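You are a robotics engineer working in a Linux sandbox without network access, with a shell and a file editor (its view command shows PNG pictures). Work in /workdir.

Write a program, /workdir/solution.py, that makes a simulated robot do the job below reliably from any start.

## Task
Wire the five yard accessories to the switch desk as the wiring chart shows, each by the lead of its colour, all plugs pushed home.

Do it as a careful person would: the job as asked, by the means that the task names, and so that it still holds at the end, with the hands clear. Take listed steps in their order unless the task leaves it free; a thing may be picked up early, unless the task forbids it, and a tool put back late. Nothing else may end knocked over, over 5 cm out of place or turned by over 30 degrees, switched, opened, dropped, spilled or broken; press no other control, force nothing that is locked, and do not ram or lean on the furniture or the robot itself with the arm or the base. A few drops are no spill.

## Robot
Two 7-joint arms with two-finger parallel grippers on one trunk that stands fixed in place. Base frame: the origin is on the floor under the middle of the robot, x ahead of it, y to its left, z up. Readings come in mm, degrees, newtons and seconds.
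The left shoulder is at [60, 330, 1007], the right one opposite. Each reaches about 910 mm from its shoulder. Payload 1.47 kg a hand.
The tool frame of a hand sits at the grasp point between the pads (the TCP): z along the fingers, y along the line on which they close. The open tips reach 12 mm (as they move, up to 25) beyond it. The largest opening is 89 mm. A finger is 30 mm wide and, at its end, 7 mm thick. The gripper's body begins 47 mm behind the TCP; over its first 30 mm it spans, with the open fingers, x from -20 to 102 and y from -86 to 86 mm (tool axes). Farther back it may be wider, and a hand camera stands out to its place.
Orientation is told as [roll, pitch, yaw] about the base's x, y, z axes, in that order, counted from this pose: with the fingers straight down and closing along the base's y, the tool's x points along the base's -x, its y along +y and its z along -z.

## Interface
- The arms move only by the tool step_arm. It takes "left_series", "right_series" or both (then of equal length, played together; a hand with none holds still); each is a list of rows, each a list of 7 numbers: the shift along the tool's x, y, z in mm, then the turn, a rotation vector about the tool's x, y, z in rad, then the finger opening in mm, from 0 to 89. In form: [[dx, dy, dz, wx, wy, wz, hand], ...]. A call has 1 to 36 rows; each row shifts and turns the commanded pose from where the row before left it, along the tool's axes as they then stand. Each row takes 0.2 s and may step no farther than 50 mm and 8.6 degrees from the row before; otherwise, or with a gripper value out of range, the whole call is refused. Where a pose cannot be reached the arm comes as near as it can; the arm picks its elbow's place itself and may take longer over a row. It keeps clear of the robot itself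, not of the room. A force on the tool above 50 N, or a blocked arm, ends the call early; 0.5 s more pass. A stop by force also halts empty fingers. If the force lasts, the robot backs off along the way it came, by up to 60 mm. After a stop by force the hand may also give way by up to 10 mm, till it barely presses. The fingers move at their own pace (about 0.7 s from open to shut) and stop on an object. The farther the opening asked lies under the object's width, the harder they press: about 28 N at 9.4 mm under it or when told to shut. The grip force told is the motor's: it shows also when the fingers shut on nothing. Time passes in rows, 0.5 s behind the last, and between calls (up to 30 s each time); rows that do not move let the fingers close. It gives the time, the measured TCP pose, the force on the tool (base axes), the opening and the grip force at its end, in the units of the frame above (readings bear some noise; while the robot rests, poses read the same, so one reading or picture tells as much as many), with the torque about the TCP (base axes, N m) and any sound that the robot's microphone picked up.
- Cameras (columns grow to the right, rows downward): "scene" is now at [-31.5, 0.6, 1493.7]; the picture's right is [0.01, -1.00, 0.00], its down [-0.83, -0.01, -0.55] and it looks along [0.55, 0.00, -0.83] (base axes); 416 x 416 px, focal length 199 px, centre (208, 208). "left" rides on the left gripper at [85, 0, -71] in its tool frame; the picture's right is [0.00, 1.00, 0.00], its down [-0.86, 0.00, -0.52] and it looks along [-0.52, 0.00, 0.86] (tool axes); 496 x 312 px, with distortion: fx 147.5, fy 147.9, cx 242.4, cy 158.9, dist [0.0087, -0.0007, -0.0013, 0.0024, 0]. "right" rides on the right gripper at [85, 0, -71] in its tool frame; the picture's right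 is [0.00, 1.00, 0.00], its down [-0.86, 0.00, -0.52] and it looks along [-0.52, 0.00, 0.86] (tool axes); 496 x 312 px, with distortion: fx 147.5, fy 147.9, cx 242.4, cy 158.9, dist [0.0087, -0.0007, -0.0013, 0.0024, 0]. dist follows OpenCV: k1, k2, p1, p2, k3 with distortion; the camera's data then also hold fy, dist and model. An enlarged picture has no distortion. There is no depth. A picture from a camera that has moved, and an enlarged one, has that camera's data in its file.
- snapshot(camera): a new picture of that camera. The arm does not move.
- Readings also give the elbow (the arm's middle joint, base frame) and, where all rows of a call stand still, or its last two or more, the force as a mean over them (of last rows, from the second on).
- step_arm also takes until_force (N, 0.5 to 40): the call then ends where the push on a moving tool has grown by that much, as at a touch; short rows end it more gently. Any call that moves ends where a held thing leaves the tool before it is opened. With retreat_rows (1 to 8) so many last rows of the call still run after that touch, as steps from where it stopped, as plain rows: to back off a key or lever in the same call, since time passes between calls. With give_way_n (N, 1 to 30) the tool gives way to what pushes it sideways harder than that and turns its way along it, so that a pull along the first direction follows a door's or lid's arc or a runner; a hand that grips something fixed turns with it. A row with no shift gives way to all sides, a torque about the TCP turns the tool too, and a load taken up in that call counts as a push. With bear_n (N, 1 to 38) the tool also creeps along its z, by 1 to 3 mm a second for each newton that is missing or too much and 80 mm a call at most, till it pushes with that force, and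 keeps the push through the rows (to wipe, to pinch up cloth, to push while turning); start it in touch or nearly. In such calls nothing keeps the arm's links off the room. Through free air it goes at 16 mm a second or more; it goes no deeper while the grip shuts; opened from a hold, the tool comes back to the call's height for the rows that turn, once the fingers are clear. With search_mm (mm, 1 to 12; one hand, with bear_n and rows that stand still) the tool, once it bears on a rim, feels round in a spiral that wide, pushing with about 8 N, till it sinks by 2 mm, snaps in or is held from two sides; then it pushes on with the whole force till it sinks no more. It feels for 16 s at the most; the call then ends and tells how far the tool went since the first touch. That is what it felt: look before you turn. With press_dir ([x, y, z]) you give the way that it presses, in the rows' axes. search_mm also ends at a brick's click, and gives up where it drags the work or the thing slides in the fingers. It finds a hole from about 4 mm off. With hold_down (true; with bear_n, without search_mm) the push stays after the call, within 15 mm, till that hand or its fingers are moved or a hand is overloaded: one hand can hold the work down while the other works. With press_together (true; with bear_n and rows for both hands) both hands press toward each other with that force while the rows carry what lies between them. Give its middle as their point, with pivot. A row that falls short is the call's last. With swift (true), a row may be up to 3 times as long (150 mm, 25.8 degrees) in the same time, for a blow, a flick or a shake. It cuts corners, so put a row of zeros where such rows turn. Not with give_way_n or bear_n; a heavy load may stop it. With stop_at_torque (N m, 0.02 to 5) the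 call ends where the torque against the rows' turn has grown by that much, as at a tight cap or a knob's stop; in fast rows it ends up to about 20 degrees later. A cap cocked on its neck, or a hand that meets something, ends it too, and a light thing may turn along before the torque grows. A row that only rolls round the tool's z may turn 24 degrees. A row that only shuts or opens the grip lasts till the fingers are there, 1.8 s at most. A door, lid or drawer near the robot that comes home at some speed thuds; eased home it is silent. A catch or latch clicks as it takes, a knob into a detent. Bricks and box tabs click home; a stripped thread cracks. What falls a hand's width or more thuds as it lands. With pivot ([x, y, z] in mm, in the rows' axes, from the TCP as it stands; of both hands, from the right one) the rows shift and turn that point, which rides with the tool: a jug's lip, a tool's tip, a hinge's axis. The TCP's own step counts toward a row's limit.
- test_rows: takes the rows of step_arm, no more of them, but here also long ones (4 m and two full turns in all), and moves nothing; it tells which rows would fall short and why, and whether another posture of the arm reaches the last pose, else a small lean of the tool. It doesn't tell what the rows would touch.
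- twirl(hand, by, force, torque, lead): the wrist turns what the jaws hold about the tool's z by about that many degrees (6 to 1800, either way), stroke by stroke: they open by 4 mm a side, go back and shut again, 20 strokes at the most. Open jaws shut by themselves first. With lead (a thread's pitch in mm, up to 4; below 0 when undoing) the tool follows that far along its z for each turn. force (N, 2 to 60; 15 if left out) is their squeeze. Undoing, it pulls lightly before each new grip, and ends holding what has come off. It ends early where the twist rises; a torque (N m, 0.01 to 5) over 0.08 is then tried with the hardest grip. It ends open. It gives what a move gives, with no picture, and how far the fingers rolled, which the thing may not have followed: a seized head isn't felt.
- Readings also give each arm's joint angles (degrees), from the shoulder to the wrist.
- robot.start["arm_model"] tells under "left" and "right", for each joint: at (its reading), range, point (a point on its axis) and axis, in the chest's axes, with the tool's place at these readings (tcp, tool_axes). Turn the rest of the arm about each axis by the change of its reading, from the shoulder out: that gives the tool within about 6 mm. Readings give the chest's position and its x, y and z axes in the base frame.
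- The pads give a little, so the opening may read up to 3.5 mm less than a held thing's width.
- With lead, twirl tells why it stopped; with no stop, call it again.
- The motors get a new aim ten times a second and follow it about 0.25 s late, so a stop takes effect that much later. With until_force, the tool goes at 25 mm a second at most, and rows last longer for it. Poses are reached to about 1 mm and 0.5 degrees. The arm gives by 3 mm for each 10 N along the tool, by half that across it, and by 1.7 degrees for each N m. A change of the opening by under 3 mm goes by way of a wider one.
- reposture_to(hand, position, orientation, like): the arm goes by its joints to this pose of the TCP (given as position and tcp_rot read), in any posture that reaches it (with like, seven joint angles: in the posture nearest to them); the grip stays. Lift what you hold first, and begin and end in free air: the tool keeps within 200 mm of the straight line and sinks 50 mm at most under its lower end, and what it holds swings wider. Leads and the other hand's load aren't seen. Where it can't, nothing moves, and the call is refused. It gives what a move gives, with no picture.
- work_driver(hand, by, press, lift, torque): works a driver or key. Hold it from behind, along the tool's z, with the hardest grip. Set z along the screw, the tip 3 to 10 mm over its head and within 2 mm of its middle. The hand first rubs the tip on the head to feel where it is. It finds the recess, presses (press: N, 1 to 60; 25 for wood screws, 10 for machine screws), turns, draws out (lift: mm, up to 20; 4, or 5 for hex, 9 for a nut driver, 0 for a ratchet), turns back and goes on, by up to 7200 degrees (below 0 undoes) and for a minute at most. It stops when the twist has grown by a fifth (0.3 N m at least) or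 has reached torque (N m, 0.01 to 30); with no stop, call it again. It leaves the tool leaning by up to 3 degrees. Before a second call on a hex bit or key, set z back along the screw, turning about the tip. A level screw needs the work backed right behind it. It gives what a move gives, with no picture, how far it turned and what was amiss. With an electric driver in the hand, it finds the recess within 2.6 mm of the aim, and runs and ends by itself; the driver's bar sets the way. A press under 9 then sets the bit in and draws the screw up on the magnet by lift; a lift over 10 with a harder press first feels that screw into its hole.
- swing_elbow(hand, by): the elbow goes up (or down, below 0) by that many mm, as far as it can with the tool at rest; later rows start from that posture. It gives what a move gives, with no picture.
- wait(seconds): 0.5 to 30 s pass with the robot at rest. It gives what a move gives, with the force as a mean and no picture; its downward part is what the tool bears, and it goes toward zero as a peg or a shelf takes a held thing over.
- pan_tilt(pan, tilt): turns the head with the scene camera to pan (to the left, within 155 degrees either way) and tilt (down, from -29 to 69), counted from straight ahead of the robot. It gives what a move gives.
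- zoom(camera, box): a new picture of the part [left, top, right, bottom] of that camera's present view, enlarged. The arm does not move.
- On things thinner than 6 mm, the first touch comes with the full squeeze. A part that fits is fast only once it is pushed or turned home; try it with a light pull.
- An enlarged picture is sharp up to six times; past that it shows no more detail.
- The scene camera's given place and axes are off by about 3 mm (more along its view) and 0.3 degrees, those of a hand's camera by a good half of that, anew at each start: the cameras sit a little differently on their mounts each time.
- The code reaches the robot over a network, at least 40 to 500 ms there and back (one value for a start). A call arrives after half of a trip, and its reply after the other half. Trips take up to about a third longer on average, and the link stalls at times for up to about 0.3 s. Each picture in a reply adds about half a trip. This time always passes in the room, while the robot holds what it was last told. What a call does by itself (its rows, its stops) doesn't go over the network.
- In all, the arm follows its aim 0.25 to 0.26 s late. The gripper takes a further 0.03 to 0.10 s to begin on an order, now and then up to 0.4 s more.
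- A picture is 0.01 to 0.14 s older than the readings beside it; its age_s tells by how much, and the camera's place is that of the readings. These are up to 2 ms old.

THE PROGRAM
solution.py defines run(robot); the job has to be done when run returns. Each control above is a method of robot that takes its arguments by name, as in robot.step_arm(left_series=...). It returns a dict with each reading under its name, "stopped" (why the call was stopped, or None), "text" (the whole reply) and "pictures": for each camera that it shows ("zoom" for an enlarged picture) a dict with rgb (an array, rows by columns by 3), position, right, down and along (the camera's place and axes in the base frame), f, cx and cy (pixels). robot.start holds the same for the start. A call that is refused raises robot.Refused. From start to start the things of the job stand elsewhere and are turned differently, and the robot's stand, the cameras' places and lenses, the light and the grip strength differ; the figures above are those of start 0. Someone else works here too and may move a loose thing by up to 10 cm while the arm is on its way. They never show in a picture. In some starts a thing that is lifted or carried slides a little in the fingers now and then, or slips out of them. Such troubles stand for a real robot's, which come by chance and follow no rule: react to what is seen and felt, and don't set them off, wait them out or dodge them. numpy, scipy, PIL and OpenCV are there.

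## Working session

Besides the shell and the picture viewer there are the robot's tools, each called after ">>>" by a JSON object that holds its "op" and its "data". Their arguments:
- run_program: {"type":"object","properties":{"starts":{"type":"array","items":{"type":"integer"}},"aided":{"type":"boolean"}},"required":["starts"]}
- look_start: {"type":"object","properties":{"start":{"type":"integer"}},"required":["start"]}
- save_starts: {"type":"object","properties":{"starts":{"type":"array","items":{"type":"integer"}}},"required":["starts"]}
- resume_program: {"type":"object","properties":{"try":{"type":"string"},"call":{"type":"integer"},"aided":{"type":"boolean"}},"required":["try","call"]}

Start 0 reads:
t: 0.0
left_position: [361.2, 151.1, 1095.7]
left_tcp_rot: [0.0, 0.0, 0.0]
left_ft_force: [0.0, -0.4, -0.2]
left_ft_torque: [0.03, -0.01, 0.0]
left_finger_gap: 88.9
left_grasp_force: 0.1
left_joint angles: [63.5, -27.6, -24.6, 119.2, -11.2, 86.3, -137.8]
left_elbow: [37.4, 423.7, 1290.6]
right_position: [365.2, -141.1, 1080.1]
right_tcp_rot: [0.0, 0.0, 0.0]
right_ft_force: [0.5, -0.4, -0.6]
right_ft_torque: [-0.02, -0.02, 0.03]
right_finger_gap: 89.0
right_grasp_force: 0.0
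right_joint angles: [58.5, -25.1, -20.9, 120.8, -8.8, 82.9, -139.5]
right_elbow: [32.6, -403.7, 1291.2]
chest position: [-0.0, -0.1, 1007.0]
chest axes: [[1.0, 0.0, 0.0], [0.0, 1.0, 0.0], [0.0, 0.0, 1.0]]
head pan, tilt: [0.5, 56.5]
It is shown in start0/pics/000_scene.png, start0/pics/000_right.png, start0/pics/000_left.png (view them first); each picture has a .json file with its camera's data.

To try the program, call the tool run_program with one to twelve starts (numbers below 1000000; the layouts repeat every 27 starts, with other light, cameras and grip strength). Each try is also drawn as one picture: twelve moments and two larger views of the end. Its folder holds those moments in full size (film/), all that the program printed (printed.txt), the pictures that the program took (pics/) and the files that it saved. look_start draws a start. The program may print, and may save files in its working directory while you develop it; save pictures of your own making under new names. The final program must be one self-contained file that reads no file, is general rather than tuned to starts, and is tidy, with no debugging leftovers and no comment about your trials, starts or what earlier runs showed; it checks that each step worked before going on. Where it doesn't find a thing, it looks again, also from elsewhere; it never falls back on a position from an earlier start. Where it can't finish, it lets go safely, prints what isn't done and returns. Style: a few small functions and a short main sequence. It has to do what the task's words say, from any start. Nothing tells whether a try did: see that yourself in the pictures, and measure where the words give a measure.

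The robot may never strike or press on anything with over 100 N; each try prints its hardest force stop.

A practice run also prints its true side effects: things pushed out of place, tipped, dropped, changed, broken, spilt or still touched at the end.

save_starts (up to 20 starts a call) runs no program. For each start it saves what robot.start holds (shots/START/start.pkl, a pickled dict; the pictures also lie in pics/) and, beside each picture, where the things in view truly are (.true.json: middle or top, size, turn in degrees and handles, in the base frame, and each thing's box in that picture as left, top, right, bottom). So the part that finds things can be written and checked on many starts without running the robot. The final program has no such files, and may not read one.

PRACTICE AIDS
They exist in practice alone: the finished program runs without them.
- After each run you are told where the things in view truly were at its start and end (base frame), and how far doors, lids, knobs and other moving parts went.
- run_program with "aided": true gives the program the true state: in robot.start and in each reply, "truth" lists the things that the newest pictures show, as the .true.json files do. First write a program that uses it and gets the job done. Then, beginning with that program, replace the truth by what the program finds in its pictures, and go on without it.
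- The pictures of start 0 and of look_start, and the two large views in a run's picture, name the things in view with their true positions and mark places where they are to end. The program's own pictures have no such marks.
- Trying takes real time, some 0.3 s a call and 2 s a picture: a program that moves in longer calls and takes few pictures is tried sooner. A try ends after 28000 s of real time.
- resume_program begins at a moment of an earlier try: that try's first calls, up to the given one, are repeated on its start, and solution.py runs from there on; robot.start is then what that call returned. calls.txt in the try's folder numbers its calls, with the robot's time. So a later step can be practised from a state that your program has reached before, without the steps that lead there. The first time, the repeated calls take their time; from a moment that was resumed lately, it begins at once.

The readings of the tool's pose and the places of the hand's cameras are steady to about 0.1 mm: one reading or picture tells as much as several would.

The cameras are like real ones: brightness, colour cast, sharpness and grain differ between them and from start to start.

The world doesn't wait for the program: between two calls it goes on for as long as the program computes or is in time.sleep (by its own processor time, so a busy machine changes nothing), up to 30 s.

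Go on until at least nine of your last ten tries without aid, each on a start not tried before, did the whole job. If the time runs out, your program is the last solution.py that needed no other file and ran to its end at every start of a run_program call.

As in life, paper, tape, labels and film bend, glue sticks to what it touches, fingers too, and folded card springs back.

```bash
cd /workdir; ls -laR . | head -50; cat start0/pics/*.json; nproc; free -g; python3 -c "import cv2, numpy, scipy; print(cv2.__version__, numpy.__version__, scipy.__version__)"
```

```text
.:
total 16
drwxr-xr-x  4 agent agent 4096 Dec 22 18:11 .
drwxr-xr-x 22 root  root  4096 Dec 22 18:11 ..
drwxr-xr-x  2 agent agent 4096 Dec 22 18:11 pics
drwxr-xr-x  3 agent agent 4096 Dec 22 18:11 start0

./pics:
total 8
drwxr-xr-x 2 agent agent 4096 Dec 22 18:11 .
drwxr-xr-x 4 agent agent 4096 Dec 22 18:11 ..

./start0:
total 12
drwxr-xr-x 3 agent agent 4096 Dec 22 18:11 .
drwxr-xr-x 4 agent agent 4096 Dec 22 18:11 ..
drwxr-xr-x 2 agent agent 4096 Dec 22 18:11 pics

./start0/pics:
total 684
drwxr-xr-x 2 agent agent   4096 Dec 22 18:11 .
drwxr-xr-x 3 agent agent   4096 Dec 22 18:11 ..
-rw-r--r-- 1 agent agent    269 Jan  1  1970 000_left.json
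-rw-r--r-- 1 agent agent 214249 Jan  1  1970 000_left.png
-rw-r--r-- 1 agent agent    272 Jan  1  1970 000_right.json
-rw-r--r-- 1 agent agent 221590 Jan  1  1970 000_right.png
-rw-r--r-- 1 agent agent    191 Jan  1  1970 000_scene.json
-rw-r--r-- 1 agent agent 236579 Jan  1  1970 000_scene.png
{"position": [275.4, 151.0, 1165.4], "right": [-0.0006, 1.0, -0.001], "down": [0.856, 0.0011, 0.517], "along": [0.517, -0.0006, -0.856], "f": 147.5, "cx": 242.4, "cy": 158.9, "fy": 147.9, "dist": [0.0087, -0.0007, -0.0013, 0.0024, 0], "model": "radial", "age_s": 0.022}{"position": [279.9, -141.2, 1151.9], "right": [-0.0001, 1.0, -0.001], "down": [0.856, 0.0006, 0.5171], "along": [0.5171, -0.0008, -0.856], "f": 147.5, "cx": 242.4, "cy": 158.9, "fy": 147.9, "dist": [0.0087, -0.0007, -0.0013, 0.0024, 0], "model": "radial", "age_s": 0.039}{"position": [-31.5, 0.6, 1493.7], "right": [0.0088, -1.0, 0.0], "down": [-0.8343, -0.0074, -0.5513], "along": [0.5513, 0.0049, -0.8343], "f": 198.9, "cx": 208.0, "cy": 208.0, "age_s": 0.016}2
               total        used        free      shared  buff/cache   available
Mem:               3           0           3           0           0           3
Swap:              0           0           0
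4.12.0 2.3.5 1.16.1
```

View /workdir/start0/pics/000_scene.png

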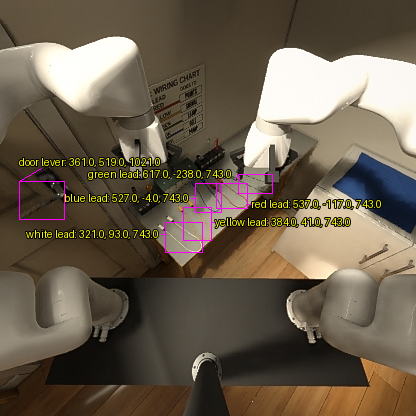

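View /workdir/start0/pics/000_right.png

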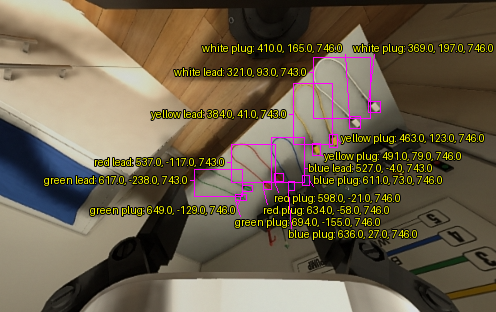

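View /workdir/start0/pics/000_left.png

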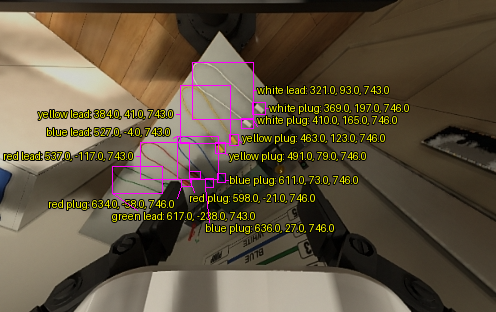

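>>> {"op": "save_starts", "data": {"starts": [0,1,2,3,4,5,6,7,8,9,10,11,12,13]}}

```text
shots/0: start.pkl, pics/000_scene.true.json, pics/000_right.true.json, pics/000_left.true.json
shots/1: start.pkl, pics/000_scene.true.json, pics/000_right.true.json, pics/000_left.true.json
shots/2: start.pkl, pics/000_scene.true.json, pics/000_right.true.json, pics/000_left.true.json
shots/3: start.pkl, pics/000_scene.true.json, pics/000_right.true.json, pics/000_left.true.json
shots/4: start.pkl, pics/000_scene.true.json, pics/000_right.true.json, pics/000_left.true.json
shots/5: start.pkl, pics/000_scene.true.json, pics/000_right.true.json, pics/000_left.true.json
shots/6: start.pkl, pics/000_scene.true.json, pics/000_right.true.json, pics/000_left.true.json
shots/7: start.pkl, pics/000_scene.true.json, pics/000_right.true.json, pics/000_left.true.json
shots/8: start.pkl, pics/000_scene.true.json, pics/000_right.true.json, pics/000_left.true.json
shots/9: start.pkl, pics/000_scene.true.json, pics/000_right.true.json, pics/000_left.true.json
shots/10: start.pkl, pics/000_scene.true.json, pics/000_right.true.json, pics/000_left.true.json
shots/11: start.pkl, pics/000_scene.true.json, pics/000_right.true.json, pics/000_left.true.json
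shots/12: start.pkl, pics/000_scene.true.json, pics/000_right.true.json, pics/000_left.true.json
shots/13: start.pkl, pics/000_scene.true.json, pics/000_right.true.json, pics/000_left.true.json
```

>>> {"op": "look_start", "data": {"start": 1}}

```text
t: 0.0
left_position: [358.1, 158.2, 1113.0]
left_tcp_rot: [0.0, 0.0, 0.0]
left_ft_force: [-0.4, 0.7, -1.0]
left_ft_torque: [-0.01, 0.02, 0.01]
left_finger_gap: 88.8
left_grasp_force: 0.1
left_joint angles: [64.5, -28.6, -25.1, 116.9, -11.7, 89.5, -137.7]
left_elbow: [38.0, 428.5, 1289.8]
right_position: [354.8, -165.7, 1101.0]
right_tcp_rot: [0.0, 0.0, 0.0]
right_ft_force: [0.0, 0.7, 0.4]
right_ft_torque: [-0.01, -0.01, 0.01]
right_finger_gap: 88.7
right_grasp_force: 0.0
right_joint angles: [61.1, -29.9, -23.2, 120.1, -11.4, 87.8, -138.8]
right_elbow: [29.8, -433.4, 1285.8]
chest position: [-0.1, -0.1, 1007.0]
chest axes: [[1.0, 0.0, 0.0], [0.0, 1.0, 0.0], [0.0, 0.0, 1.0]]
head pan, tilt: [-3.5, 54.7]
pictures: runs/002_start1/pics/000_scene.png, runs/002_start1/pics/000_right.png, runs/002_start1/pics/000_left.png
```

```bash
cd /workdir; cat shots/0/pics/000_right.true.json | python3 -m json.tool | head -150; python3 -c "
import pickle
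d=pickle.load(open('shots/0/start.pkl','rb'))
for k,v in d.items():
    if k=='pictures':
        for c,p in v.items(): print(c,{a:(b if a!='rgb' else b.shape) for a,b in p.items()})
    else: print(k,repr(v))
"
```

```text
{
    "time_s": 0.0,
    "things": [
        {
            "name": "red lead",
            "centre": [
                537.0,
                -117.0,
                743.0
            ],
            "corners": [
                [
                    475.0,
                    -145.0,
                    742.0
                ],
                [
                    504.0,
                    -180.0,
                    742.0
                ],
                [
                    619.0,
                    -73.0,
                    746.0
                ],
                [
                    583.0,
                    -36.0,
                    746.0
                ]
            ],
            "top_z": 746.0,
            "box": [
                231,
                144,
                275,
                182
            ]
        },
        {
            "name": "red plug",
            "centre": [
                598.0,
                -21.0,
                746.0
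            ],
            "size": [
                13.0,
                13.0,
                45.0
            ],
            "yaw": 134.0,
            "tilt": 90,
            "foot_top_z": [
                740.0,
                753.0
            ],
            "box": [
                274,
                173,
                283,
                181
            ]
        },
        {
            "name": "red plug",
            "centre": [
                634.0,
                -58.0,
                746.0
            ],
            "size": [
                13.0,
                13.0,
                45.0
            ],
            "yaw": 134.0,
            "tilt": 90,
            "foot_top_z": [
                740.0,
                753.0
            ],
            "box": [
                263,
                181,
                271,
                189
            ]
        },
        {
            "name": "yellow lead",
            "centre": [
                384.0,
                41.0,
                743.0
            ],
            "corners": [
                [
                    332.0,
                    -12.0,
                    742.0
                ],
                [
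                    474.0,
                    68.0,
                    746.0
                ],
                [
                    445.0,
                    111.0,
                    746.0
                ],
                [
                    315.0,
                    18.0,
                    742.0
                ]
            ],
            "top_z": 746.0,
            "box": [
                293,
                83,
                332,
                144
            ]
        },
        {
            "name": "yellow plug",
            "centre": [
                463.0,
                123.0,
                746.0
            ],
            "size": [
                13.0,
                13.0,
                45.0
            ],
            "yaw": 123.0,
            "tilt": 90,
            "foot_top_z": [
                740.0,
                753.0
            ],
            "box": [
                329,
                134,
                337,
                147
stopped None
text 't: 0.0\nleft_position: [361.2, 151.1, 1095.7]\nleft_tcp_rot: [0.0, 0.0, 0.0]\nleft_ft_force: [0.0, -0.4, -0.2]\nleft_ft_torque: [0.03, -0.01, 0.0]\nleft_finger_gap: 88.9\nleft_grasp_force: 0.1\nleft_joint angles: [63.5, -27.6, -24.6, 119.2, -11.2, 86.3, -137.8]\nleft_elbow: [37.4, 423.7, 1290.6]\nright_position: [365.2, -141.1, 1080.1]\nright_tcp_rot: [0.0, 0.0, 0.0]\nright_ft_force: [0.5, -0.4, -0.6]\nright_ft_torque: [-0.02, -0.02, 0.03]\nright_finger_gap: 89.0\nright_grasp_force: 0.0\nright_joint angles: [58.5, -25.1, -20.9, 120.8, -8.8, 82.9, -139.5]\nright_elbow: [32.6, -403.7, 1291.2]\nchest position: [-0.0, -0.1, 1007.0]\nchest axes: [[1.0, 0.0, 0.0], [0.0, 1.0, 0.0], [0.0, 0.0, 1.0]]\nhead pan, tilt: [0.5, 56.5]'
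t 0.0
left_position [361.2, 151.1, 1095.7]
left_tcp_rot [0.0, 0.0, 0.0]
left_ft_force [0.0, -0.4, -0.2]
left_ft_torque [0.03, -0.01, 0.0]
left_finger_gap 88.9
left_grasp_force 0.1
left_joint angles [63.5, -27.6, -24.6, 119.2, -11.2, 86.3, -137.8]
left_elbow [37.4, 423.7, 1290.6]
right_position [365.2, -141.1, 1080.1]
right_tcp_rot [0.0, 0.0, 0.0]
right_ft_force [0.5, -0.4, -0.6]
right_ft_torque [-0.02, -0.02, 0.03]
right_finger_gap 89.0
right_grasp_force 0.0
right_joint angles [58.5, -25.1, -20.9, 120.8, -8.8, 82.9, -139.5]
right_elbow [32.6, -403.7, 1291.2]
chest position [-0.0, -0.1, 1007.0]
chest axes [[1.0, 0.0, 0.0], [0.0, 1.0, 0.0], [0.0, 0.0, 1.0]]
head pan, tilt [0.5, 56.5]
scene {'position': array([-3.1500e+01,  6.0000e-01,  1.4937e+03]), 'right': array([ 0.0088, -1.    ,  0.    ]), 'down': array([-0.8343, -0.0074, -0.5513]), 'along': array([ 0.5513,  0.0049, -0.8343]), 'f': 198.9, 'cx': 208.0, 'cy': 208.0, 'age_s': 0.016, 'rgb': (416, 416, 3)}
right {'position': array([ 279.9, -141.2, 1151.9]), 'right': array([-1.e-04,  1.e+00, -1.e-03]), 'down': array([8.560e-01, 6.000e-04, 5.171e-01]), 'along': array([ 5.171e-01, -8.000e-04, -8.560e-01]), 'f': 147.5, 'cx': 242.4, 'cy': 158.9, 'fy': 147.9, 'dist': array([ 0.0087, -0.0007, -0.0013,  0.0024,  0.    ]), 'model': 'radial', 'age_s': 0.039, 'rgb': (312, 496, 3)}
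left {'position': array([ 275.4,  151. , 1165.4]), 'right': array([-6.e-04,  1.e+00, -1.e-03]), 'down': array([0.856 , 0.0011, 0.517 ]), 'along': array([ 5.17e-01, -6.00e-04, -8.56e-01]), 'f': 147.5, 'cx': 242.4, 'cy': 158.9, 'fy': 147.9, 'dist': array([ 0.0087, -0.0007, -0.0013,  0.0024,  0.    ]), 'model': 'radial', 'age_s': 0.022, 'rgb': (312, 496, 3)}
arm_model {'left': {'at': [63.53, -27.64, -24.63, 119.21, -11.17, 86.31, -137.84], 'range': [[-175.0, 175.0], [-116.0, 118.0], [-175.0, 175.0], [-3.0, 181.0], [-175.0, 175.0], [-95.0, 178.0], [-175.0, 175.0]], 'point': [[60.0, 330.0, 0.0], [60.0, 330.0, 0.0], [-0.6, 451.7, 259.6], [37.9, 423.6, 281.7], [304.9, 202.1, 335.5], [304.9, 202.1, 335.5], [361.3, 151.1, 238.5]], 'axis': [[0.0, 0.0, -1.0], [0.8952, 0.4457, 0.0], [0.2068, -0.4153, -0.8859], [0.6492, 0.7357, -0.1934], [-0.7398, 0.6697, 0.0643], [0.6711, 0.7413, 0.0], [-0.0001, 0.0, 1.0]], 'slides': [False, False, False, False, False, False, False], 'tcp': [361.3, 151.1, 88.7], 'tool_axes': [[-1.0, -0.0001, -0.0001], [-0.0001, 1.0, 0.0], [0.0001, 0.0, -1.0]]}, 'right': {'at': [58.46, -25.14, -20.91, 120.82, -8.79, 82.93, -139.53], 'range': [[-175.0, 175.0], [-116.0, 118.0], [-175.0, 175.0], [-3.0, 181.0], [-175.0, 175.0], [-95.0, 178.0], [-175.0, 175.0]], 'point': [[60.0, -330.0, 0.0], [60.0, -330.0, 0.0], [-5.1, -436.1, 265.2], [34.1, -408.1, 286.1], [307.5, -190.3, 319.9], [307.5, -190.3, 319.9], [365.3, -141.0, 222.9]], 'axis': [[0.0, 0.0, 1.0], [-0.8523, 0.5231, 0.0], [-0.2223, -0.3621, 0.9053], [-0.6271, 0.764, 0.1516], [0.755, 0.6441, -0.1231], [-0.649, 0.7608, -0.0001], [0.0001, 0.0, -1.0]], 'slides': [False, False, False, False, False, False, False], 'tcp': [365.3, -141.0, 73.1], 'tool_axes': [[-1.0, 0.0, -0.0001], [0.0, 1.0, 0.0], [0.0001, 0.0, -1.0]]}}
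```

```bash
cd /workdir; mkdir -p dev; python3 -c "
import pickle,cv2,numpy as np
ims=[]
for s in range(12):
    d=pickle.load(open(f'shots/{s}/start.pkl','rb'))
    ims.append(d['pictures']['scene']['rgb'])
m=np.vstack([np.hstack(ims[i*4:i*4+4]) for i in range(3)])
cv2.imwrite('dev/m.png',m[:,:,::-1])
"
```

```text
(no output)
```

View /workdir/dev/m.png

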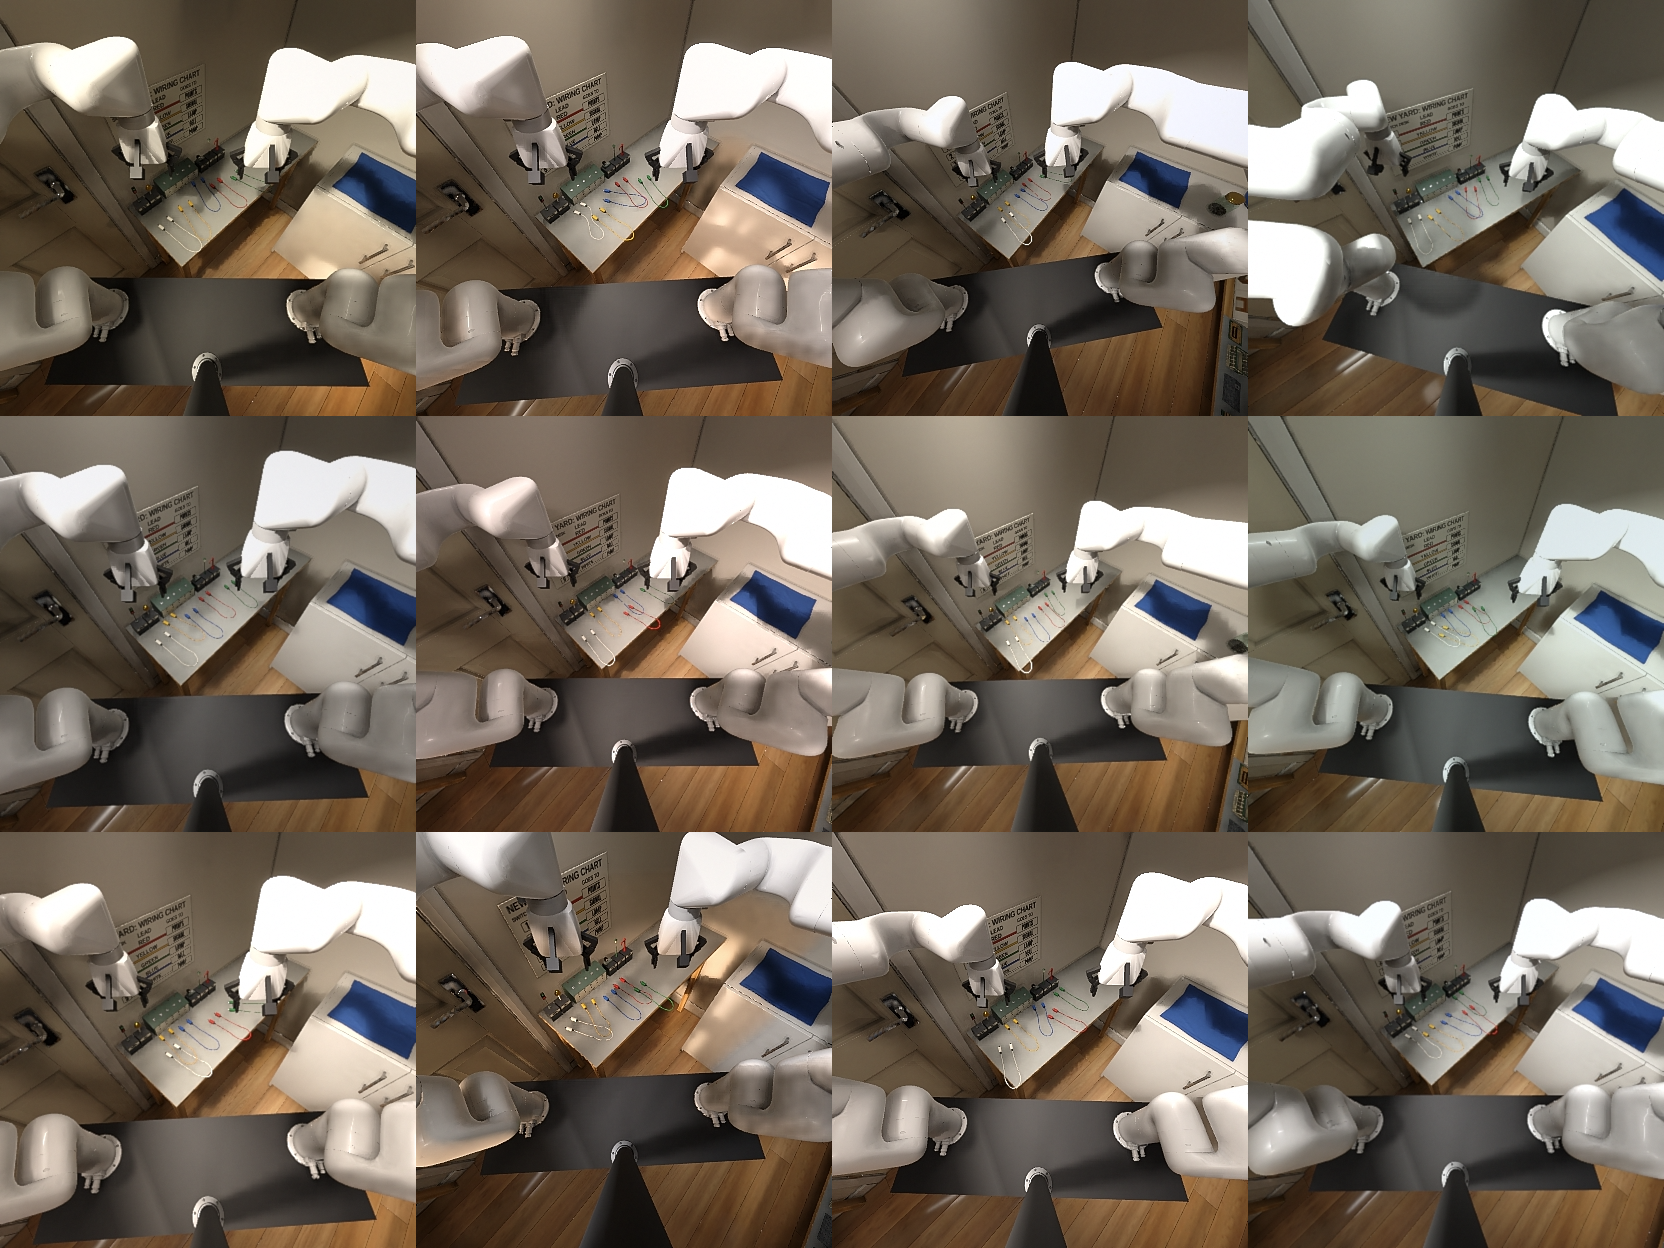

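```bash
cd /workdir; python3 - <<'E'
import json,pickle
for s in range(14):
    d=pickle.load(open(f'shots/{s}/start.pkl','rb'))
    seen={}
    for c in ('scene','left','right'):
        for t in json.load(open(f'shots/{s}/pics/000_{c}.true.json'))['things']:
            seen[(t['name'],tuple(t.get('centre',[])))]=t
    print(s,d['left_position'],d['left_tcp_rot'],d['right_position'],d['right_tcp_rot'],d['chest position'] if 'chest position' in d else None, d['head pan, tilt'], d['pictures']['scene']['position'], d['pictures']['scene']['f'], d['pictures']['left']['f'])
    if s<4:
      for k,t in sorted(seen.items()): print('   ',{a:b for a,b in t.items() if a!='box'})
    else:
      print('   ',[(t['name'][:3],t['centre'],t.get('yaw')) for k,t in sorted(seen.items()) if 'plug' in t['name']])
E
```

```text
0 [361.2, 151.1, 1095.7] [0.0, 0.0, 0.0] [365.2, -141.1, 1080.1] [0.0, 0.0, 0.0] [-0.0, -0.1, 1007.0] [0.5, 56.5] [-3.1500e+01  6.0000e-01  1.4937e+03] 198.9 147.5
    {'name': 'blue lead', 'centre': [527.0, -4.0, 743.0], 'corners': [[474.0, -54.0, 742.0], [617.0, 17.0, 746.0], [592.0, 62.0, 746.0], [456.0, -25.0, 742.0]], 'top_z': 746.0}
    {'name': 'blue plug', 'centre': [611.0, 73.0, 746.0], 'size': [13.0, 13.0, 45.0], 'yaw': 119.0, 'tilt': 90, 'foot_top_z': [740.0, 753.0]}
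    {'name': 'blue plug', 'centre': [636.0, 27.0, 746.0], 'size': [13.0, 13.0, 45.0], 'yaw': 119.0, 'tilt': 90, 'foot_top_z': [740.0, 753.0]}
    {'name': 'door lever', 'centre': [361.0, 519.0, 1021.0], 'handles': [[284.0, 485.0, 1022.0]], 'moves': 'turns', 'axis': [-0.71, -0.71, 0.0], 'pivot': [375.0, 477.0, 1020.0], 'now': -0.0, 'shut_open': [0.0, 40.0]}
    {'name': 'green lead', 'centre': [617.0, -238.0, 743.0], 'corners': [[567.0, -294.0, 741.0], [599.0, -309.0, 742.0], [684.0, -173.0, 746.0], [638.0, -148.0, 746.0]], 'top_z': 746.0}
    {'name': 'green plug', 'centre': [649.0, -129.0, 746.0], 'size': [13.0, 13.0, 45.0], 'yaw': 151.0, 'tilt': 90, 'foot_top_z': [740.0, 753.0]}
    {'name': 'green plug', 'centre': [694.0, -155.0, 746.0], 'size': [13.0, 13.0, 45.0], 'yaw': 151.0, 'tilt': 90, 'foot_top_z': [740.0, 753.0]}
    {'name': 'red lead', 'centre': [537.0, -117.0, 743.0], 'corners': [[475.0, -145.0, 742.0], [504.0, -180.0, 742.0], [619.0, -73.0, 746.0], [583.0, -36.0, 746.0]], 'top_z': 746.0}
    {'name': 'red plug', 'centre': [598.0, -21.0, 746.0], 'size': [13.0, 13.0, 45.0], 'yaw': 134.0, 'tilt': 90, 'foot_top_z': [740.0, 753.0]}
    {'name': 'red plug', 'centre': [634.0, -58.0, 746.0], 'size': [13.0, 13.0, 45.0], 'yaw': 134.0, 'tilt': 90, 'foot_top_z': [740.0, 753.0]}
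    {'name': 'white lead', 'centre': [321.0, 93.0, 743.0], 'corners': [[263.0, 45.0, 742.0], [293.0, 26.0, 742.0], [397.0, 148.0, 746.0], [356.0, 180.0, 746.0]], 'top_z': 746.0}
    {'name': 'white plug', 'centre': [369.0, 197.0, 746.0], 'size': [13.0, 13.0, 45.0], 'yaw': 142.0, 'tilt': 90, 'foot_top_z': [740.0, 753.0]}
    {'name': 'white plug', 'centre': [410.0, 165.0, 746.0], 'size': [13.0, 13.0, 45.0], 'yaw': 142.0, 'tilt': 90, 'foot_top_z': [740.0, 753.0]}
    {'name': 'yellow lead', 'centre': [384.0, 41.0, 743.0], 'corners': [[332.0, -12.0, 742.0], [474.0, 68.0, 746.0], [445.0, 111.0, 746.0], [315.0, 18.0, 742.0]], 'top_z': 746.0}
    {'name': 'yellow plug', 'centre': [463.0, 123.0, 746.0], 'size': [13.0, 13.0, 45.0], 'yaw': 123.0, 'tilt': 90, 'foot_top_z': [740.0, 753.0]}
    {'name': 'yellow plug', 'centre': [491.0, 79.0, 746.0], 'size': [13.0, 13.0, 45.0], 'yaw': 123.0, 'tilt': 90, 'foot_top_z': [740.0, 753.0]}
1 [358.1, 158.2, 1113.0] [0.0, 0.0, 0.0] [354.8, -165.7, 1101.0] [0.0, 0.0, 0.0] [-0.1, -0.1, 1007.0] [-3.5, 54.7] [ -29.7   -4.4 1496.1] 196.9 147.5
    {'name': 'blue lead', 'centre': [546.0, -66.0, 743.0], 'corners': [[513.0, -127.0, 744.0], [552.0, -137.0, 742.0], [596.0, 21.0, 747.0], [533.0, 21.0, 746.0]], 'top_z': 747.0}
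    {'name': 'blue plug', 'centre': [541.0, 41.0, 746.0], 'size': [13.0, 13.0, 45.0], 'yaw': 159.0, 'tilt': 90, 'foot_top_z': [740.0, 753.0]}
    {'name': 'blue plug', 'centre': [601.0, 42.0, 746.0], 'size': [13.0, 13.0, 45.0], 'yaw': 167.0, 'tilt': 90, 'foot_top_z': [740.0, 753.0]}
    {'name': 'door lever', 'centre': [361.0, 519.0, 1021.0], 'handles': [[284.0, 485.0, 1022.0]], 'moves': 'turns', 'axis': [-0.71, -0.71, 0.0], 'pivot': [375.0, 477.0, 1020.0], 'now': -0.0, 'shut_open': [0.0, 40.0]}
    {'name': 'green lead', 'centre': [567.0, -198.0, 743.0], 'corners': [[510.0, -244.0, 741.0], [659.0, -186.0, 746.0], [638.0, -138.0, 746.0], [493.0, -213.0, 741.0]], 'top_z': 746.0}
    {'name': 'green plug', 'centre': [658.0, -130.0, 746.0], 'size': [13.0, 13.0, 45.0], 'yaw': 114.0, 'tilt': 90, 'foot_top_z': [740.0, 753.0]}
    {'name': 'green plug', 'centre': [679.0, -177.0, 746.0], 'size': [13.0, 13.0, 45.0], 'yaw': 114.0, 'tilt': 90, 'foot_top_z': [740.0, 753.0]}
    {'name': 'red lead', 'centre': [564.0, -95.0, 743.0], 'corners': [[519.0, -150.0, 742.0], [653.0, -67.0, 746.0], [624.0, -24.0, 747.0], [497.0, -115.0, 742.0]], 'top_z': 747.0}
    {'name': 'red plug', 'centre': [641.0, -12.0, 747.0], 'size': [13.0, 13.0, 45.0], 'yaw': 126.0, 'tilt': 90, 'foot_top_z': [740.0, 753.0]}
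    {'name': 'red plug', 'centre': [670.0, -55.0, 746.0], 'size': [13.0, 13.0, 45.0], 'yaw': 125.0, 'tilt': 90, 'foot_top_z': [740.0, 753.0]}
    {'name': 'white lead', 'centre': [417.0, 105.0, 743.0], 'corners': [[356.0, 59.0, 742.0], [515.0, 134.0, 746.0], [469.0, 159.0, 746.0], [346.0, 88.0, 742.0]], 'top_z': 746.0}
    {'name': 'white plug', 'centre': [479.0, 178.0, 746.0], 'size': [13.0, 13.0, 45.0], 'yaw': 151.0, 'tilt': 90, 'foot_top_z': [740.0, 753.0]}
    {'name': 'white plug', 'centre': [525.0, 153.0, 746.0], 'size': [13.0, 13.0, 45.0], 'yaw': 151.0, 'tilt': 90, 'foot_top_z': [740.0, 753.0]}
    {'name': 'yellow lead', 'centre': [395.0, -5.0, 743.0], 'corners': [[334.0, -46.0, 742.0], [358.0, -70.0, 742.0], [473.0, 45.0, 746.0], [434.0, 79.0, 746.0]], 'top_z': 746.0}
    {'name': 'yellow plug', 'centre': [448.0, 95.0, 746.0], 'size': [13.0, 13.0, 45.0], 'yaw': 139.0, 'tilt': 90, 'foot_top_z': [740.0, 753.0]}
    {'name': 'yellow plug', 'centre': [487.0, 61.0, 746.0], 'size': [13.0, 13.0, 45.0], 'yaw': 139.0, 'tilt': 90, 'foot_top_z': [740.0, 753.0]}
2 [438.7, 147.1, 1027.4] [0.0, 0.0, 0.0] [366.7, -136.8, 1102.1] [0.0, 0.0, 0.0] [0.1, -0.0, 1006.7] [-8.2, 56.3] [ -31.9  -10.2 1494. ] 161.6 147.5
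    {'name': 'blue lead', 'centre': [506.0, -62.0, 743.0], 'corners': [[445.0, -100.0, 742.0], [467.0, -126.0, 742.0], [587.0, -15.0, 746.0], [549.0, 21.0, 746.0]], 'top_z': 746.0}
    {'name': 'blue plug', 'centre': [564.0, 36.0, 746.0], 'size': [13.0, 13.0, 45.0], 'yaw': 137.0, 'tilt': 90, 'foot_top_z': [740.0, 753.0]}
    {'name': 'blue plug', 'centre': [601.0, 0.0, 746.0], 'size': [13.0, 13.0, 45.0], 'yaw': 137.0, 'tilt': 90, 'foot_top_z': [740.0, 753.0]}
    {'name': 'door lever', 'centre': [361.0, 519.0, 1021.0], 'handles': [[284.0, 485.0, 1022.0]], 'moves': 'turns', 'axis': [-0.71, -0.71, 0.0], 'pivot': [375.0, 477.0, 1020.0], 'now': -0.0, 'shut_open': [0.0, 40.0]}
    {'name': 'green lead', 'centre': [677.0, -241.0, 743.0], 'corners': [[632.0, -301.0, 742.0], [665.0, -313.0, 742.0], [738.0, -170.0, 746.0], [691.0, -149.0, 746.0]], 'top_z': 746.0}
    {'name': 'green plug', 'centre': [699.0, -129.0, 746.0], 'size': [13.0, 13.0, 45.0], 'yaw': 156.0, 'tilt': 90, 'foot_top_z': [740.0, 753.0]}
    {'name': 'green plug', 'centre': [747.0, -151.0, 746.0], 'size': [13.0, 13.0, 45.0], 'yaw': 156.0, 'tilt': 90, 'foot_top_z': [740.0, 753.0]}
    {'name': 'red lead', 'centre': [576.0, -101.0, 743.0], 'corners': [[537.0, -160.0, 742.0], [662.0, -65.0, 746.0], [629.0, -25.0, 746.0], [512.0, -123.0, 742.0]], 'top_z': 746.0}
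    {'name': 'red plug', 'centre': [646.0, -12.0, 746.0], 'size': [13.0, 13.0, 45.0], 'yaw': 129.0, 'tilt': 90, 'foot_top_z': [740.0, 753.0]}
    {'name': 'red plug', 'centre': [679.0, -52.0, 746.0], 'size': [13.0, 13.0, 45.0], 'yaw': 129.0, 'tilt': 90, 'foot_top_z': [740.0, 753.0]}
    {'name': 'white lead', 'centre': [333.0, 37.0, 742.0], 'corners': [[283.0, -17.0, 741.0], [422.0, 63.0, 746.0], [394.0, 107.0, 746.0], [262.0, 12.0, 741.0]], 'top_z': 746.0}
    {'name': 'white plug', 'centre': [412.0, 119.0, 746.0], 'size': [13.0, 13.0, 45.0], 'yaw': 123.0, 'tilt': 90, 'foot_top_z': [740.0, 753.0]}
    {'name': 'white plug', 'centre': [440.0, 75.0, 746.0], 'size': [13.0, 13.0, 45.0], 'yaw': 124.0, 'tilt': 90, 'foot_top_z': [740.0, 753.0]}
    {'name': 'yellow lead', 'centre': [416.0, 44.0, 743.0], 'corners': [[370.0, -14.0, 743.0], [501.0, 82.0, 747.0], [468.0, 122.0, 746.0], [350.0, 13.0, 745.0]], 'top_z': 747.0}
    {'name': 'yellow plug', 'centre': [484.0, 135.0, 746.0], 'size': [13.0, 13.0, 45.0], 'yaw': 130.0, 'tilt': 90, 'foot_top_z': [740.0, 753.0]}
    {'name': 'yellow plug', 'centre': [517.0, 95.0, 746.0], 'size': [13.0, 13.0, 45.0], 'yaw': 130.0, 'tilt': 90, 'foot_top_z': [740.0, 753.0]}
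3 [413.2, 352.5, 1030.0] [0.0, 0.0, 0.0] [449.5, -110.1, 1020.4] [0.0, 0.0, 0.0] [0.0, 0.0, 1007.0] [12.3, 54.8] [ -31.4   15.4 1495.8] 181.0 147.5
    {'name': 'blue lead', 'centre': [508.0, 65.0, 744.0], 'corners': [[457.0, 12.0, 745.0], [486.0, -5.0, 743.0], [577.0, 126.0, 747.0], [535.0, 156.0, 746.0]], 'top_z': 747.0}
    {'name': 'blue plug', 'centre': [547.0, 173.0, 746.0], 'size': [13.0, 13.0, 45.0], 'yaw': 144.0, 'tilt': 90, 'foot_top_z': [740.0, 753.0]}
    {'name': 'blue plug', 'centre': [589.0, 143.0, 747.0], 'size': [13.0, 13.0, 45.0], 'yaw': 145.0, 'tilt': 89, 'foot_top_z': [740.0, 753.0]}
    {'name': 'green lead', 'centre': [620.0, -30.0, 743.0], 'corners': [[565.0, -78.0, 742.0], [712.0, -13.0, 746.0], [689.0, 33.0, 746.0], [547.0, -48.0, 742.0]], 'top_z': 746.0}
    {'name': 'green plug', 'centre': [708.0, 43.0, 746.0], 'size': [13.0, 13.0, 45.0], 'yaw': 116.0, 'tilt': 90, 'foot_top_z': [740.0, 753.0]}
    {'name': 'green plug', 'centre': [731.0, -4.0, 746.0], 'size': [13.0, 13.0, 45.0], 'yaw': 116.0, 'tilt': 90, 'foot_top_z': [740.0, 753.0]}
    {'name': 'red lead', 'centre': [520.0, 51.0, 743.0], 'corners': [[460.0, 13.0, 742.0], [614.0, 48.0, 746.0], [599.0, 100.0, 747.0], [452.0, 57.0, 742.0]], 'top_z': 747.0}
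    {'name': 'red plug', 'centre': [620.0, 105.0, 746.0], 'size': [13.0, 13.0, 45.0], 'yaw': 105.0, 'tilt': 90, 'foot_top_z': [740.0, 753.0]}
    {'name': 'red plug', 'centre': [634.0, 55.0, 746.0], 'size': [13.0, 13.0, 45.0], 'yaw': 109.0, 'tilt': 90, 'foot_top_z': [740.0, 753.0]}
    {'name': 'white lead', 'centre': [294.0, 248.0, 743.0], 'corners': [[249.0, 190.0, 742.0], [382.0, 281.0, 746.0], [351.0, 322.0, 746.0], [226.0, 217.0, 742.0]], 'top_z': 746.0}
    {'name': 'white plug', 'centre': [368.0, 335.0, 746.0], 'size': [13.0, 13.0, 45.0], 'yaw': 127.0, 'tilt': 90, 'foot_top_z': [740.0, 753.0]}
    {'name': 'white plug', 'centre': [399.0, 294.0, 746.0], 'size': [13.0, 13.0, 45.0], 'yaw': 127.0, 'tilt': 90, 'foot_top_z': [740.0, 753.0]}
    {'name': 'yellow lead', 'centre': [370.0, 134.0, 743.0], 'corners': [[317.0, 84.0, 742.0], [345.0, 64.0, 742.0], [439.0, 196.0, 746.0], [395.0, 223.0, 746.0]], 'top_z': 746.0}
    {'name': 'yellow plug', 'centre': [406.0, 241.0, 746.0], 'size': [13.0, 13.0, 45.0], 'yaw': 148.0, 'tilt': 90, 'foot_top_z': [740.0, 753.0]}
    {'name': 'yellow plug', 'centre': [451.0, 214.0, 746.0], 'size': [13.0, 13.0, 45.0], 'yaw': 148.0, 'tilt': 90, 'foot_top_z': [740.0, 753.0]}
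4 [356.0, 163.6, 1095.5] [0.0, 0.0, 0.0] [364.3, -144.1, 1108.5] [0.0, 0.0, 0.0] [-0.1, 0.0, 1007.0] [-1.3, 55.7] [ -30.7   -1.6 1494.7] 198.7 147.5
    [('blu', [530.0, 84.0, 746.0], 137.0), ('blu', [563.0, 46.0, 746.0], 130.0), ('gre', [717.0, -116.0, 746.0], 127.0), ('gre', [749.0, -157.0, 746.0], 127.0), ('red', [635.0, 17.0, 746.0], 137.0), ('red', [673.0, -19.0, 746.0], 137.0), ('whi', [391.0, 203.0, 746.0], 140.0), ('whi', [431.0, 170.0, 746.0], 140.0), ('yel', [493.0, 180.0, 746.0], 147.0), ('yel', [535.0, 151.0, 746.0], 148.0)]
5 [405.7, 222.4, 1073.1] [0.0, 0.0, 0.0] [370.6, -125.8, 1097.1] [0.0, 0.0, 0.0] [-0.0, -0.1, 1006.9] [-0.5, 57.7] [-3.2800e+01 -6.0000e-01  1.4923e+03] 171.0 147.5
    [('blu', [628.0, 46.0, 746.0], 133.0), ('blu', [664.0, 8.0, 746.0], 133.0), ('gre', [676.0, -113.0, 746.0], 144.0), ('gre', [719.0, -143.0, 746.0], 144.0), ('red', [505.0, -13.0, 746.0], 147.0), ('red', [549.0, -41.0, 746.0], 147.0), ('whi', [355.0, 195.0, 746.0], 130.0), ('whi', [389.0, 155.0, 746.0], 130.0), ('yel', [497.0, 169.0, 746.0], 133.0), ('yel', [533.0, 131.0, 746.0], 133.0)]
6 [444.8, 227.0, 1038.7] [0.0, 0.0, 0.0] [436.3, -154.5, 1056.4] [0.0, 0.0, 0.0] [-0.0, -0.1, 1007.1] [-1.3, 55.6] [ -30.6   -1.6 1494.8] 156.2 147.5
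    [('blu', [511.0, 72.0, 746.0], 121.0), ('blu', [538.0, 28.0, 746.0], 121.0), ('gre', [709.0, -54.0, 746.0], 112.0), ('gre', [729.0, -102.0, 746.0], 112.0), ('red', [594.0, -13.0, 746.0], 126.0), ('red', [625.0, -55.0, 746.0], 126.0), ('whi', [355.0, 164.0, 746.0], 118.0), ('whi', [380.0, 118.0, 746.0], 118.0), ('yel', [490.0, 180.0, 746.0], 126.0), ('yel', [520.0, 138.0, 746.0], 126.0)]
7 [449.4, 241.7, 1009.2] [0.0, 0.0, 0.0] [410.7, -213.3, 1062.3] [0.0, 0.0, 0.0] [-0.1, -0.0, 1007.0] [4.6, 53.9] [ -29.     5.8 1497. ] 170.3 147.5
    [('blu', [562.0, 124.0, 746.0], 133.0), ('blu', [598.0, 86.0, 746.0], 133.0), ('gre', [622.0, -50.0, 746.0], 116.0), ('gre', [632.0, -100.0, 747.0], 120.0), ('red', [635.0, 29.0, 746.0], 143.0), ('red', [677.0, -3.0, 746.0], 143.0), ('whi', [459.0, 199.0, 746.0], 150.0), ('whi', [504.0, 172.0, 746.0], 150.0), ('yel', [431.0, 116.0, 746.0], 162.0), ('yel', [482.0, 102.0, 746.0], 164.0)]
8 [414.2, 206.5, 1060.9] [0.0, 0.0, 0.0] [362.1, -149.0, 1082.5] [0.0, 0.0, 0.0] [-0.1, 0.0, 1007.0] [-3.2, 55.4] [ -30.5   -4.  1495.1] 208.1 147.5
    [('blu', [555.0, 86.0, 746.0], 137.0), ('blu', [593.0, 50.0, 746.0], 137.0), ('gre', [658.0, -156.0, 746.0], 173.0), ('gre', [709.0, -162.0, 746.0], 173.0), ('red', [589.0, -52.0, 746.0], 142.0), ('red', [630.0, -85.0, 746.0], 142.0), ('whi', [418.0, 135.0, 746.0], 142.0), ('whi', [460.0, 104.0, 746.0], 141.0), ('yel', [508.0, 172.0, 746.0], 132.0), ('yel', [543.0, 133.0, 746.0], 132.0)]
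9 [370.9, 126.2, 1112.4] [0.0, 0.0, 0.0] [431.5, -167.6, 1054.8] [0.0, 0.0, 0.0] [-0.0, -0.1, 1006.9] [-2.6, 63.9] [ -40.1   -2.8 1485.1] 193.3 147.5
    [('blu', [545.0, 55.0, 746.0], 134.0), ('blu', [581.0, 18.0, 746.0], 134.0), ('gre', [587.0, -95.0, 747.0], 138.0), ('gre', [625.0, -131.0, 746.0], 137.0), ('red', [615.0, 4.0, 746.0], 140.0), ('red', [655.0, -29.0, 746.0], 140.0), ('whi', [386.0, 217.0, 746.0], 158.0), ('whi', [435.0, 200.0, 746.0], 156.0), ('yel', [504.0, 158.0, 746.0], 122.0), ('yel', [528.0, 113.0, 746.0], 117.0)]
10 [430.2, 170.8, 1013.2] [0.0, 0.0, 0.0] [413.3, -208.3, 1078.9] [0.0, 0.0, 0.0] [0.1, 0.0, 1007.0] [1.1, 57.6] [-3.2700e+01  1.4000e+00  1.4923e+03] 188.0 147.5
    [('blu', [638.0, 43.0, 746.0], 113.0), ('blu', [658.0, -5.0, 746.0], 113.0), ('gre', [740.0, -76.0, 746.0], 140.0), ('gre', [780.0, -109.0, 746.0], 140.0), ('red', [578.0, -41.0, 746.0], 150.0), ('red', [623.0, -68.0, 746.0], 150.0), ('whi', [380.0, 188.0, 746.0], 108.0), ('whi', [396.0, 139.0, 746.0], 108.0), ('yel', [509.0, 171.0, 746.0], 133.0), ('yel', [545.0, 133.0, 746.0], 133.0)]
11 [434.2, 160.3, 1008.4] [0.0, 0.0, 0.0] [422.1, -189.9, 1017.7] [0.0, 0.0, 0.0] [-0.0, -0.1, 1007.3] [-0.3, 58.9] [-3.4100e+01 -4.0000e-01  1.4908e+03] 185.6 147.5
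    [('blu', [519.0, 57.0, 746.0], 154.0), ('blu', [566.0, 34.0, 746.0], 154.0), ('gre', [686.0, 2.0, 746.0], 136.0), ('gre', [724.0, -34.0, 746.0], 136.0), ('red', [582.0, -49.0, 746.0], 132.0), ('red', [616.0, -88.0, 747.0], 132.0), ('whi', [437.0, 224.0, 746.0], 149.0), ('whi', [482.0, 197.0, 746.0], 149.0), ('yel', [450.0, 142.0, 746.0], 149.0), ('yel', [494.0, 114.0, 746.0], 149.0)]
12 [403.0, 227.7, 1072.8] [0.0, 0.0, 0.0] [370.7, -126.7, 1091.0] [0.0, 0.0, 0.0] [0.0, 0.1, 1007.1] [2.8, 55.3] [ -30.3    3.5 1495.2] 183.2 147.5
    [('blu', [541.0, 191.0, 746.0], 130.0), ('blu', [574.0, 151.0, 746.0], 130.0), ('gre', [736.0, -45.0, 746.0], 114.0), ('gre', [756.0, -92.0, 746.0], 112.0), ('red', [643.0, 53.0, 746.0], 148.0), ('red', [683.0, 20.0, 746.0], 145.0), ('whi', [387.0, 287.0, 746.0], 153.0), ('whi', [439.0, 275.0, 747.0], 159.0), ('yel', [492.0, 264.0, 746.0], 120.0), ('yel', [518.0, 219.0, 746.0], 124.0)]
13 [416.5, 202.2, 1048.5] [0.0, 0.0, 0.0] [444.0, -130.6, 1010.1] [0.0, 0.0, 0.0] [0.2, -0.0, 1007.0] [6.9, 49.5] [ -25.1    9.3 1502.8] 212.6 147.5
    [('blu', [555.0, 116.0, 746.0], 118.0), ('blu', [579.0, 70.0, 746.0], 118.0), ('gre', [686.0, -110.0, 747.0], 111.0), ('gre', [706.0, -158.0, 746.0], 112.0), ('red', [647.0, 10.0, 746.0], 144.0), ('red', [688.0, -22.0, 746.0], 144.0), ('whi', [392.0, 211.0, 746.0], 133.0), ('whi', [428.0, 173.0, 746.0], 133.0), ('yel', [459.0, 110.0, 746.0], 137.0), ('yel', [497.0, 74.0, 746.0], 137.0)]
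```

```bash
cd /workdir; cat > dev/lib.py <<'E'
import numpy as np, cv2, pickle
from scipy.spatial.transform import Rotation as Rot
R0=np.diag([-1.,1,-1])
def rot_of(rpy): return Rot.from_euler('xyz',rpy,degrees=True).as_matrix()@R0
def rpy_of(R): return Rot.from_matrix(R@R0.T).as_euler('xyz',degrees=True)
def Rz(a): return Rot.from_euler('z',a,degrees=True).as_matrix()
def Ry(a): return Rot.from_euler('y',a,degrees=True).as_matrix()
def Rx(a): return Rot.from_euler('x',a,degrees=True).as_matrix()
class Bot:
    def __init__(s,robot):
        s.r=robot; s.last=robot.start; s.n=0
        s.cmd={h:(np.array(s.last[h+'_position']),rot_of(s.last[h+'_tcp_rot'])) for h in('left','right')}
        s.gap={h:89. for h in('left','right')}
    def pose(s,h): return np.array(s.last[h+'_position']),rot_of(s.last[h+'_tcp_rot'])
    def rows(s,h,p,R,gap=None,step=40,turn=8):
        p0,Ra=s.pose(h); p=np.array(p,float)
        if gap is not None: s.gap[h]=gap
        w=Rot.from_matrix(Ra.T@R).as_rotvec()
        n=int(max(1,np.ceil(np.linalg.norm(p-p0)/step),np.ceil(np.degrees(np.linalg.norm(w))/turn)))
        out=[];Rc=Ra
        for i in range(n):
            out.append([*map(float,Rc.T@(p-p0)/n),*map(float,w/n),float(s.gap[h])])
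            Rc=Rc@Rot.from_rotvec(w/n).as_matrix()
        return out
    def go(s,h,p,R,gap=None,step=40,turn=8,**k):
        rows=s.rows(h,p,R,gap,step,turn)
        for i in range(0,len(rows),36):
            s.last=s.r.step_arm(**{h+'_series':rows[i:i+36]},**k)
        pp,RR=s.pose(h)
        print('go',h,np.round(p,1),'->',pp,s.last[h+'_tcp_rot'],s.last['stopped'],'F',s.last[h+'_ft_force'],'gap',s.last[h+'_finger_gap'],'J',s.last[h+'_joint angles'], 'pics',list(s.last.get('pictures',{})))
        return s.last
    def save(s,name,pic):
        pickle.dump(pic,open(name+'.pkl','wb')); cv2.imwrite(name+'.png',pic['rgb'][:,:,::-1])
def proj(c,P):
    d=np.asarray(P,float)-c['position']; z=d@c['along']
    return np.stack([c['cx']+c['f']*(d@c['right'])/z,c['cy']+c.get('fy',c['f'])*(d@c['down'])/z],-1)
E
cat dev/lib.py > solution.py; cat >> solution.py <<'E'
def run(robot):
    b=Bot(robot)
    b.go('left',[250,330,1100],R0)
    b.go('right',[350,-400,1100],R0)
    r=robot.pan_tilt(pan=15,tilt=45); print(r['text'], list(r['pictures']))
    c=robot.snapshot(camera='scene')['pictures']['scene']; b.save('scene',c)
    for n,P,w in [('chart',[700,250,1000],60),('desk',[620,200,770],35),('l',[480,320,770],35),('r',[760,50,770],35),('all',[560,80,750],80)]:
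        u,v=proj(c,P)
        r=robot.zoom(camera='scene',box=[int(u-w),int(v-w),int(u+w),int(v+w)]); print(r['text'])
        z=r['pictures']['zoom']; print({k:(v if k!='rgb' else v.shape) for k,v in z.items()}); b.save(n,z)
    b.go('left',[520,130,950],Rz(45)@R0)
    b.save('h1',robot.snapshot(camera='left')['pictures']['left'])
    r=robot.zoom(camera='left',box=[160,100,330,260]); print(r['text']); z=r['pictures']['zoom']; print({k:(v if k!='rgb' else v.shape) for k,v in z.items()}); b.save('h1z',z)
E
```

```text
(no output)
```

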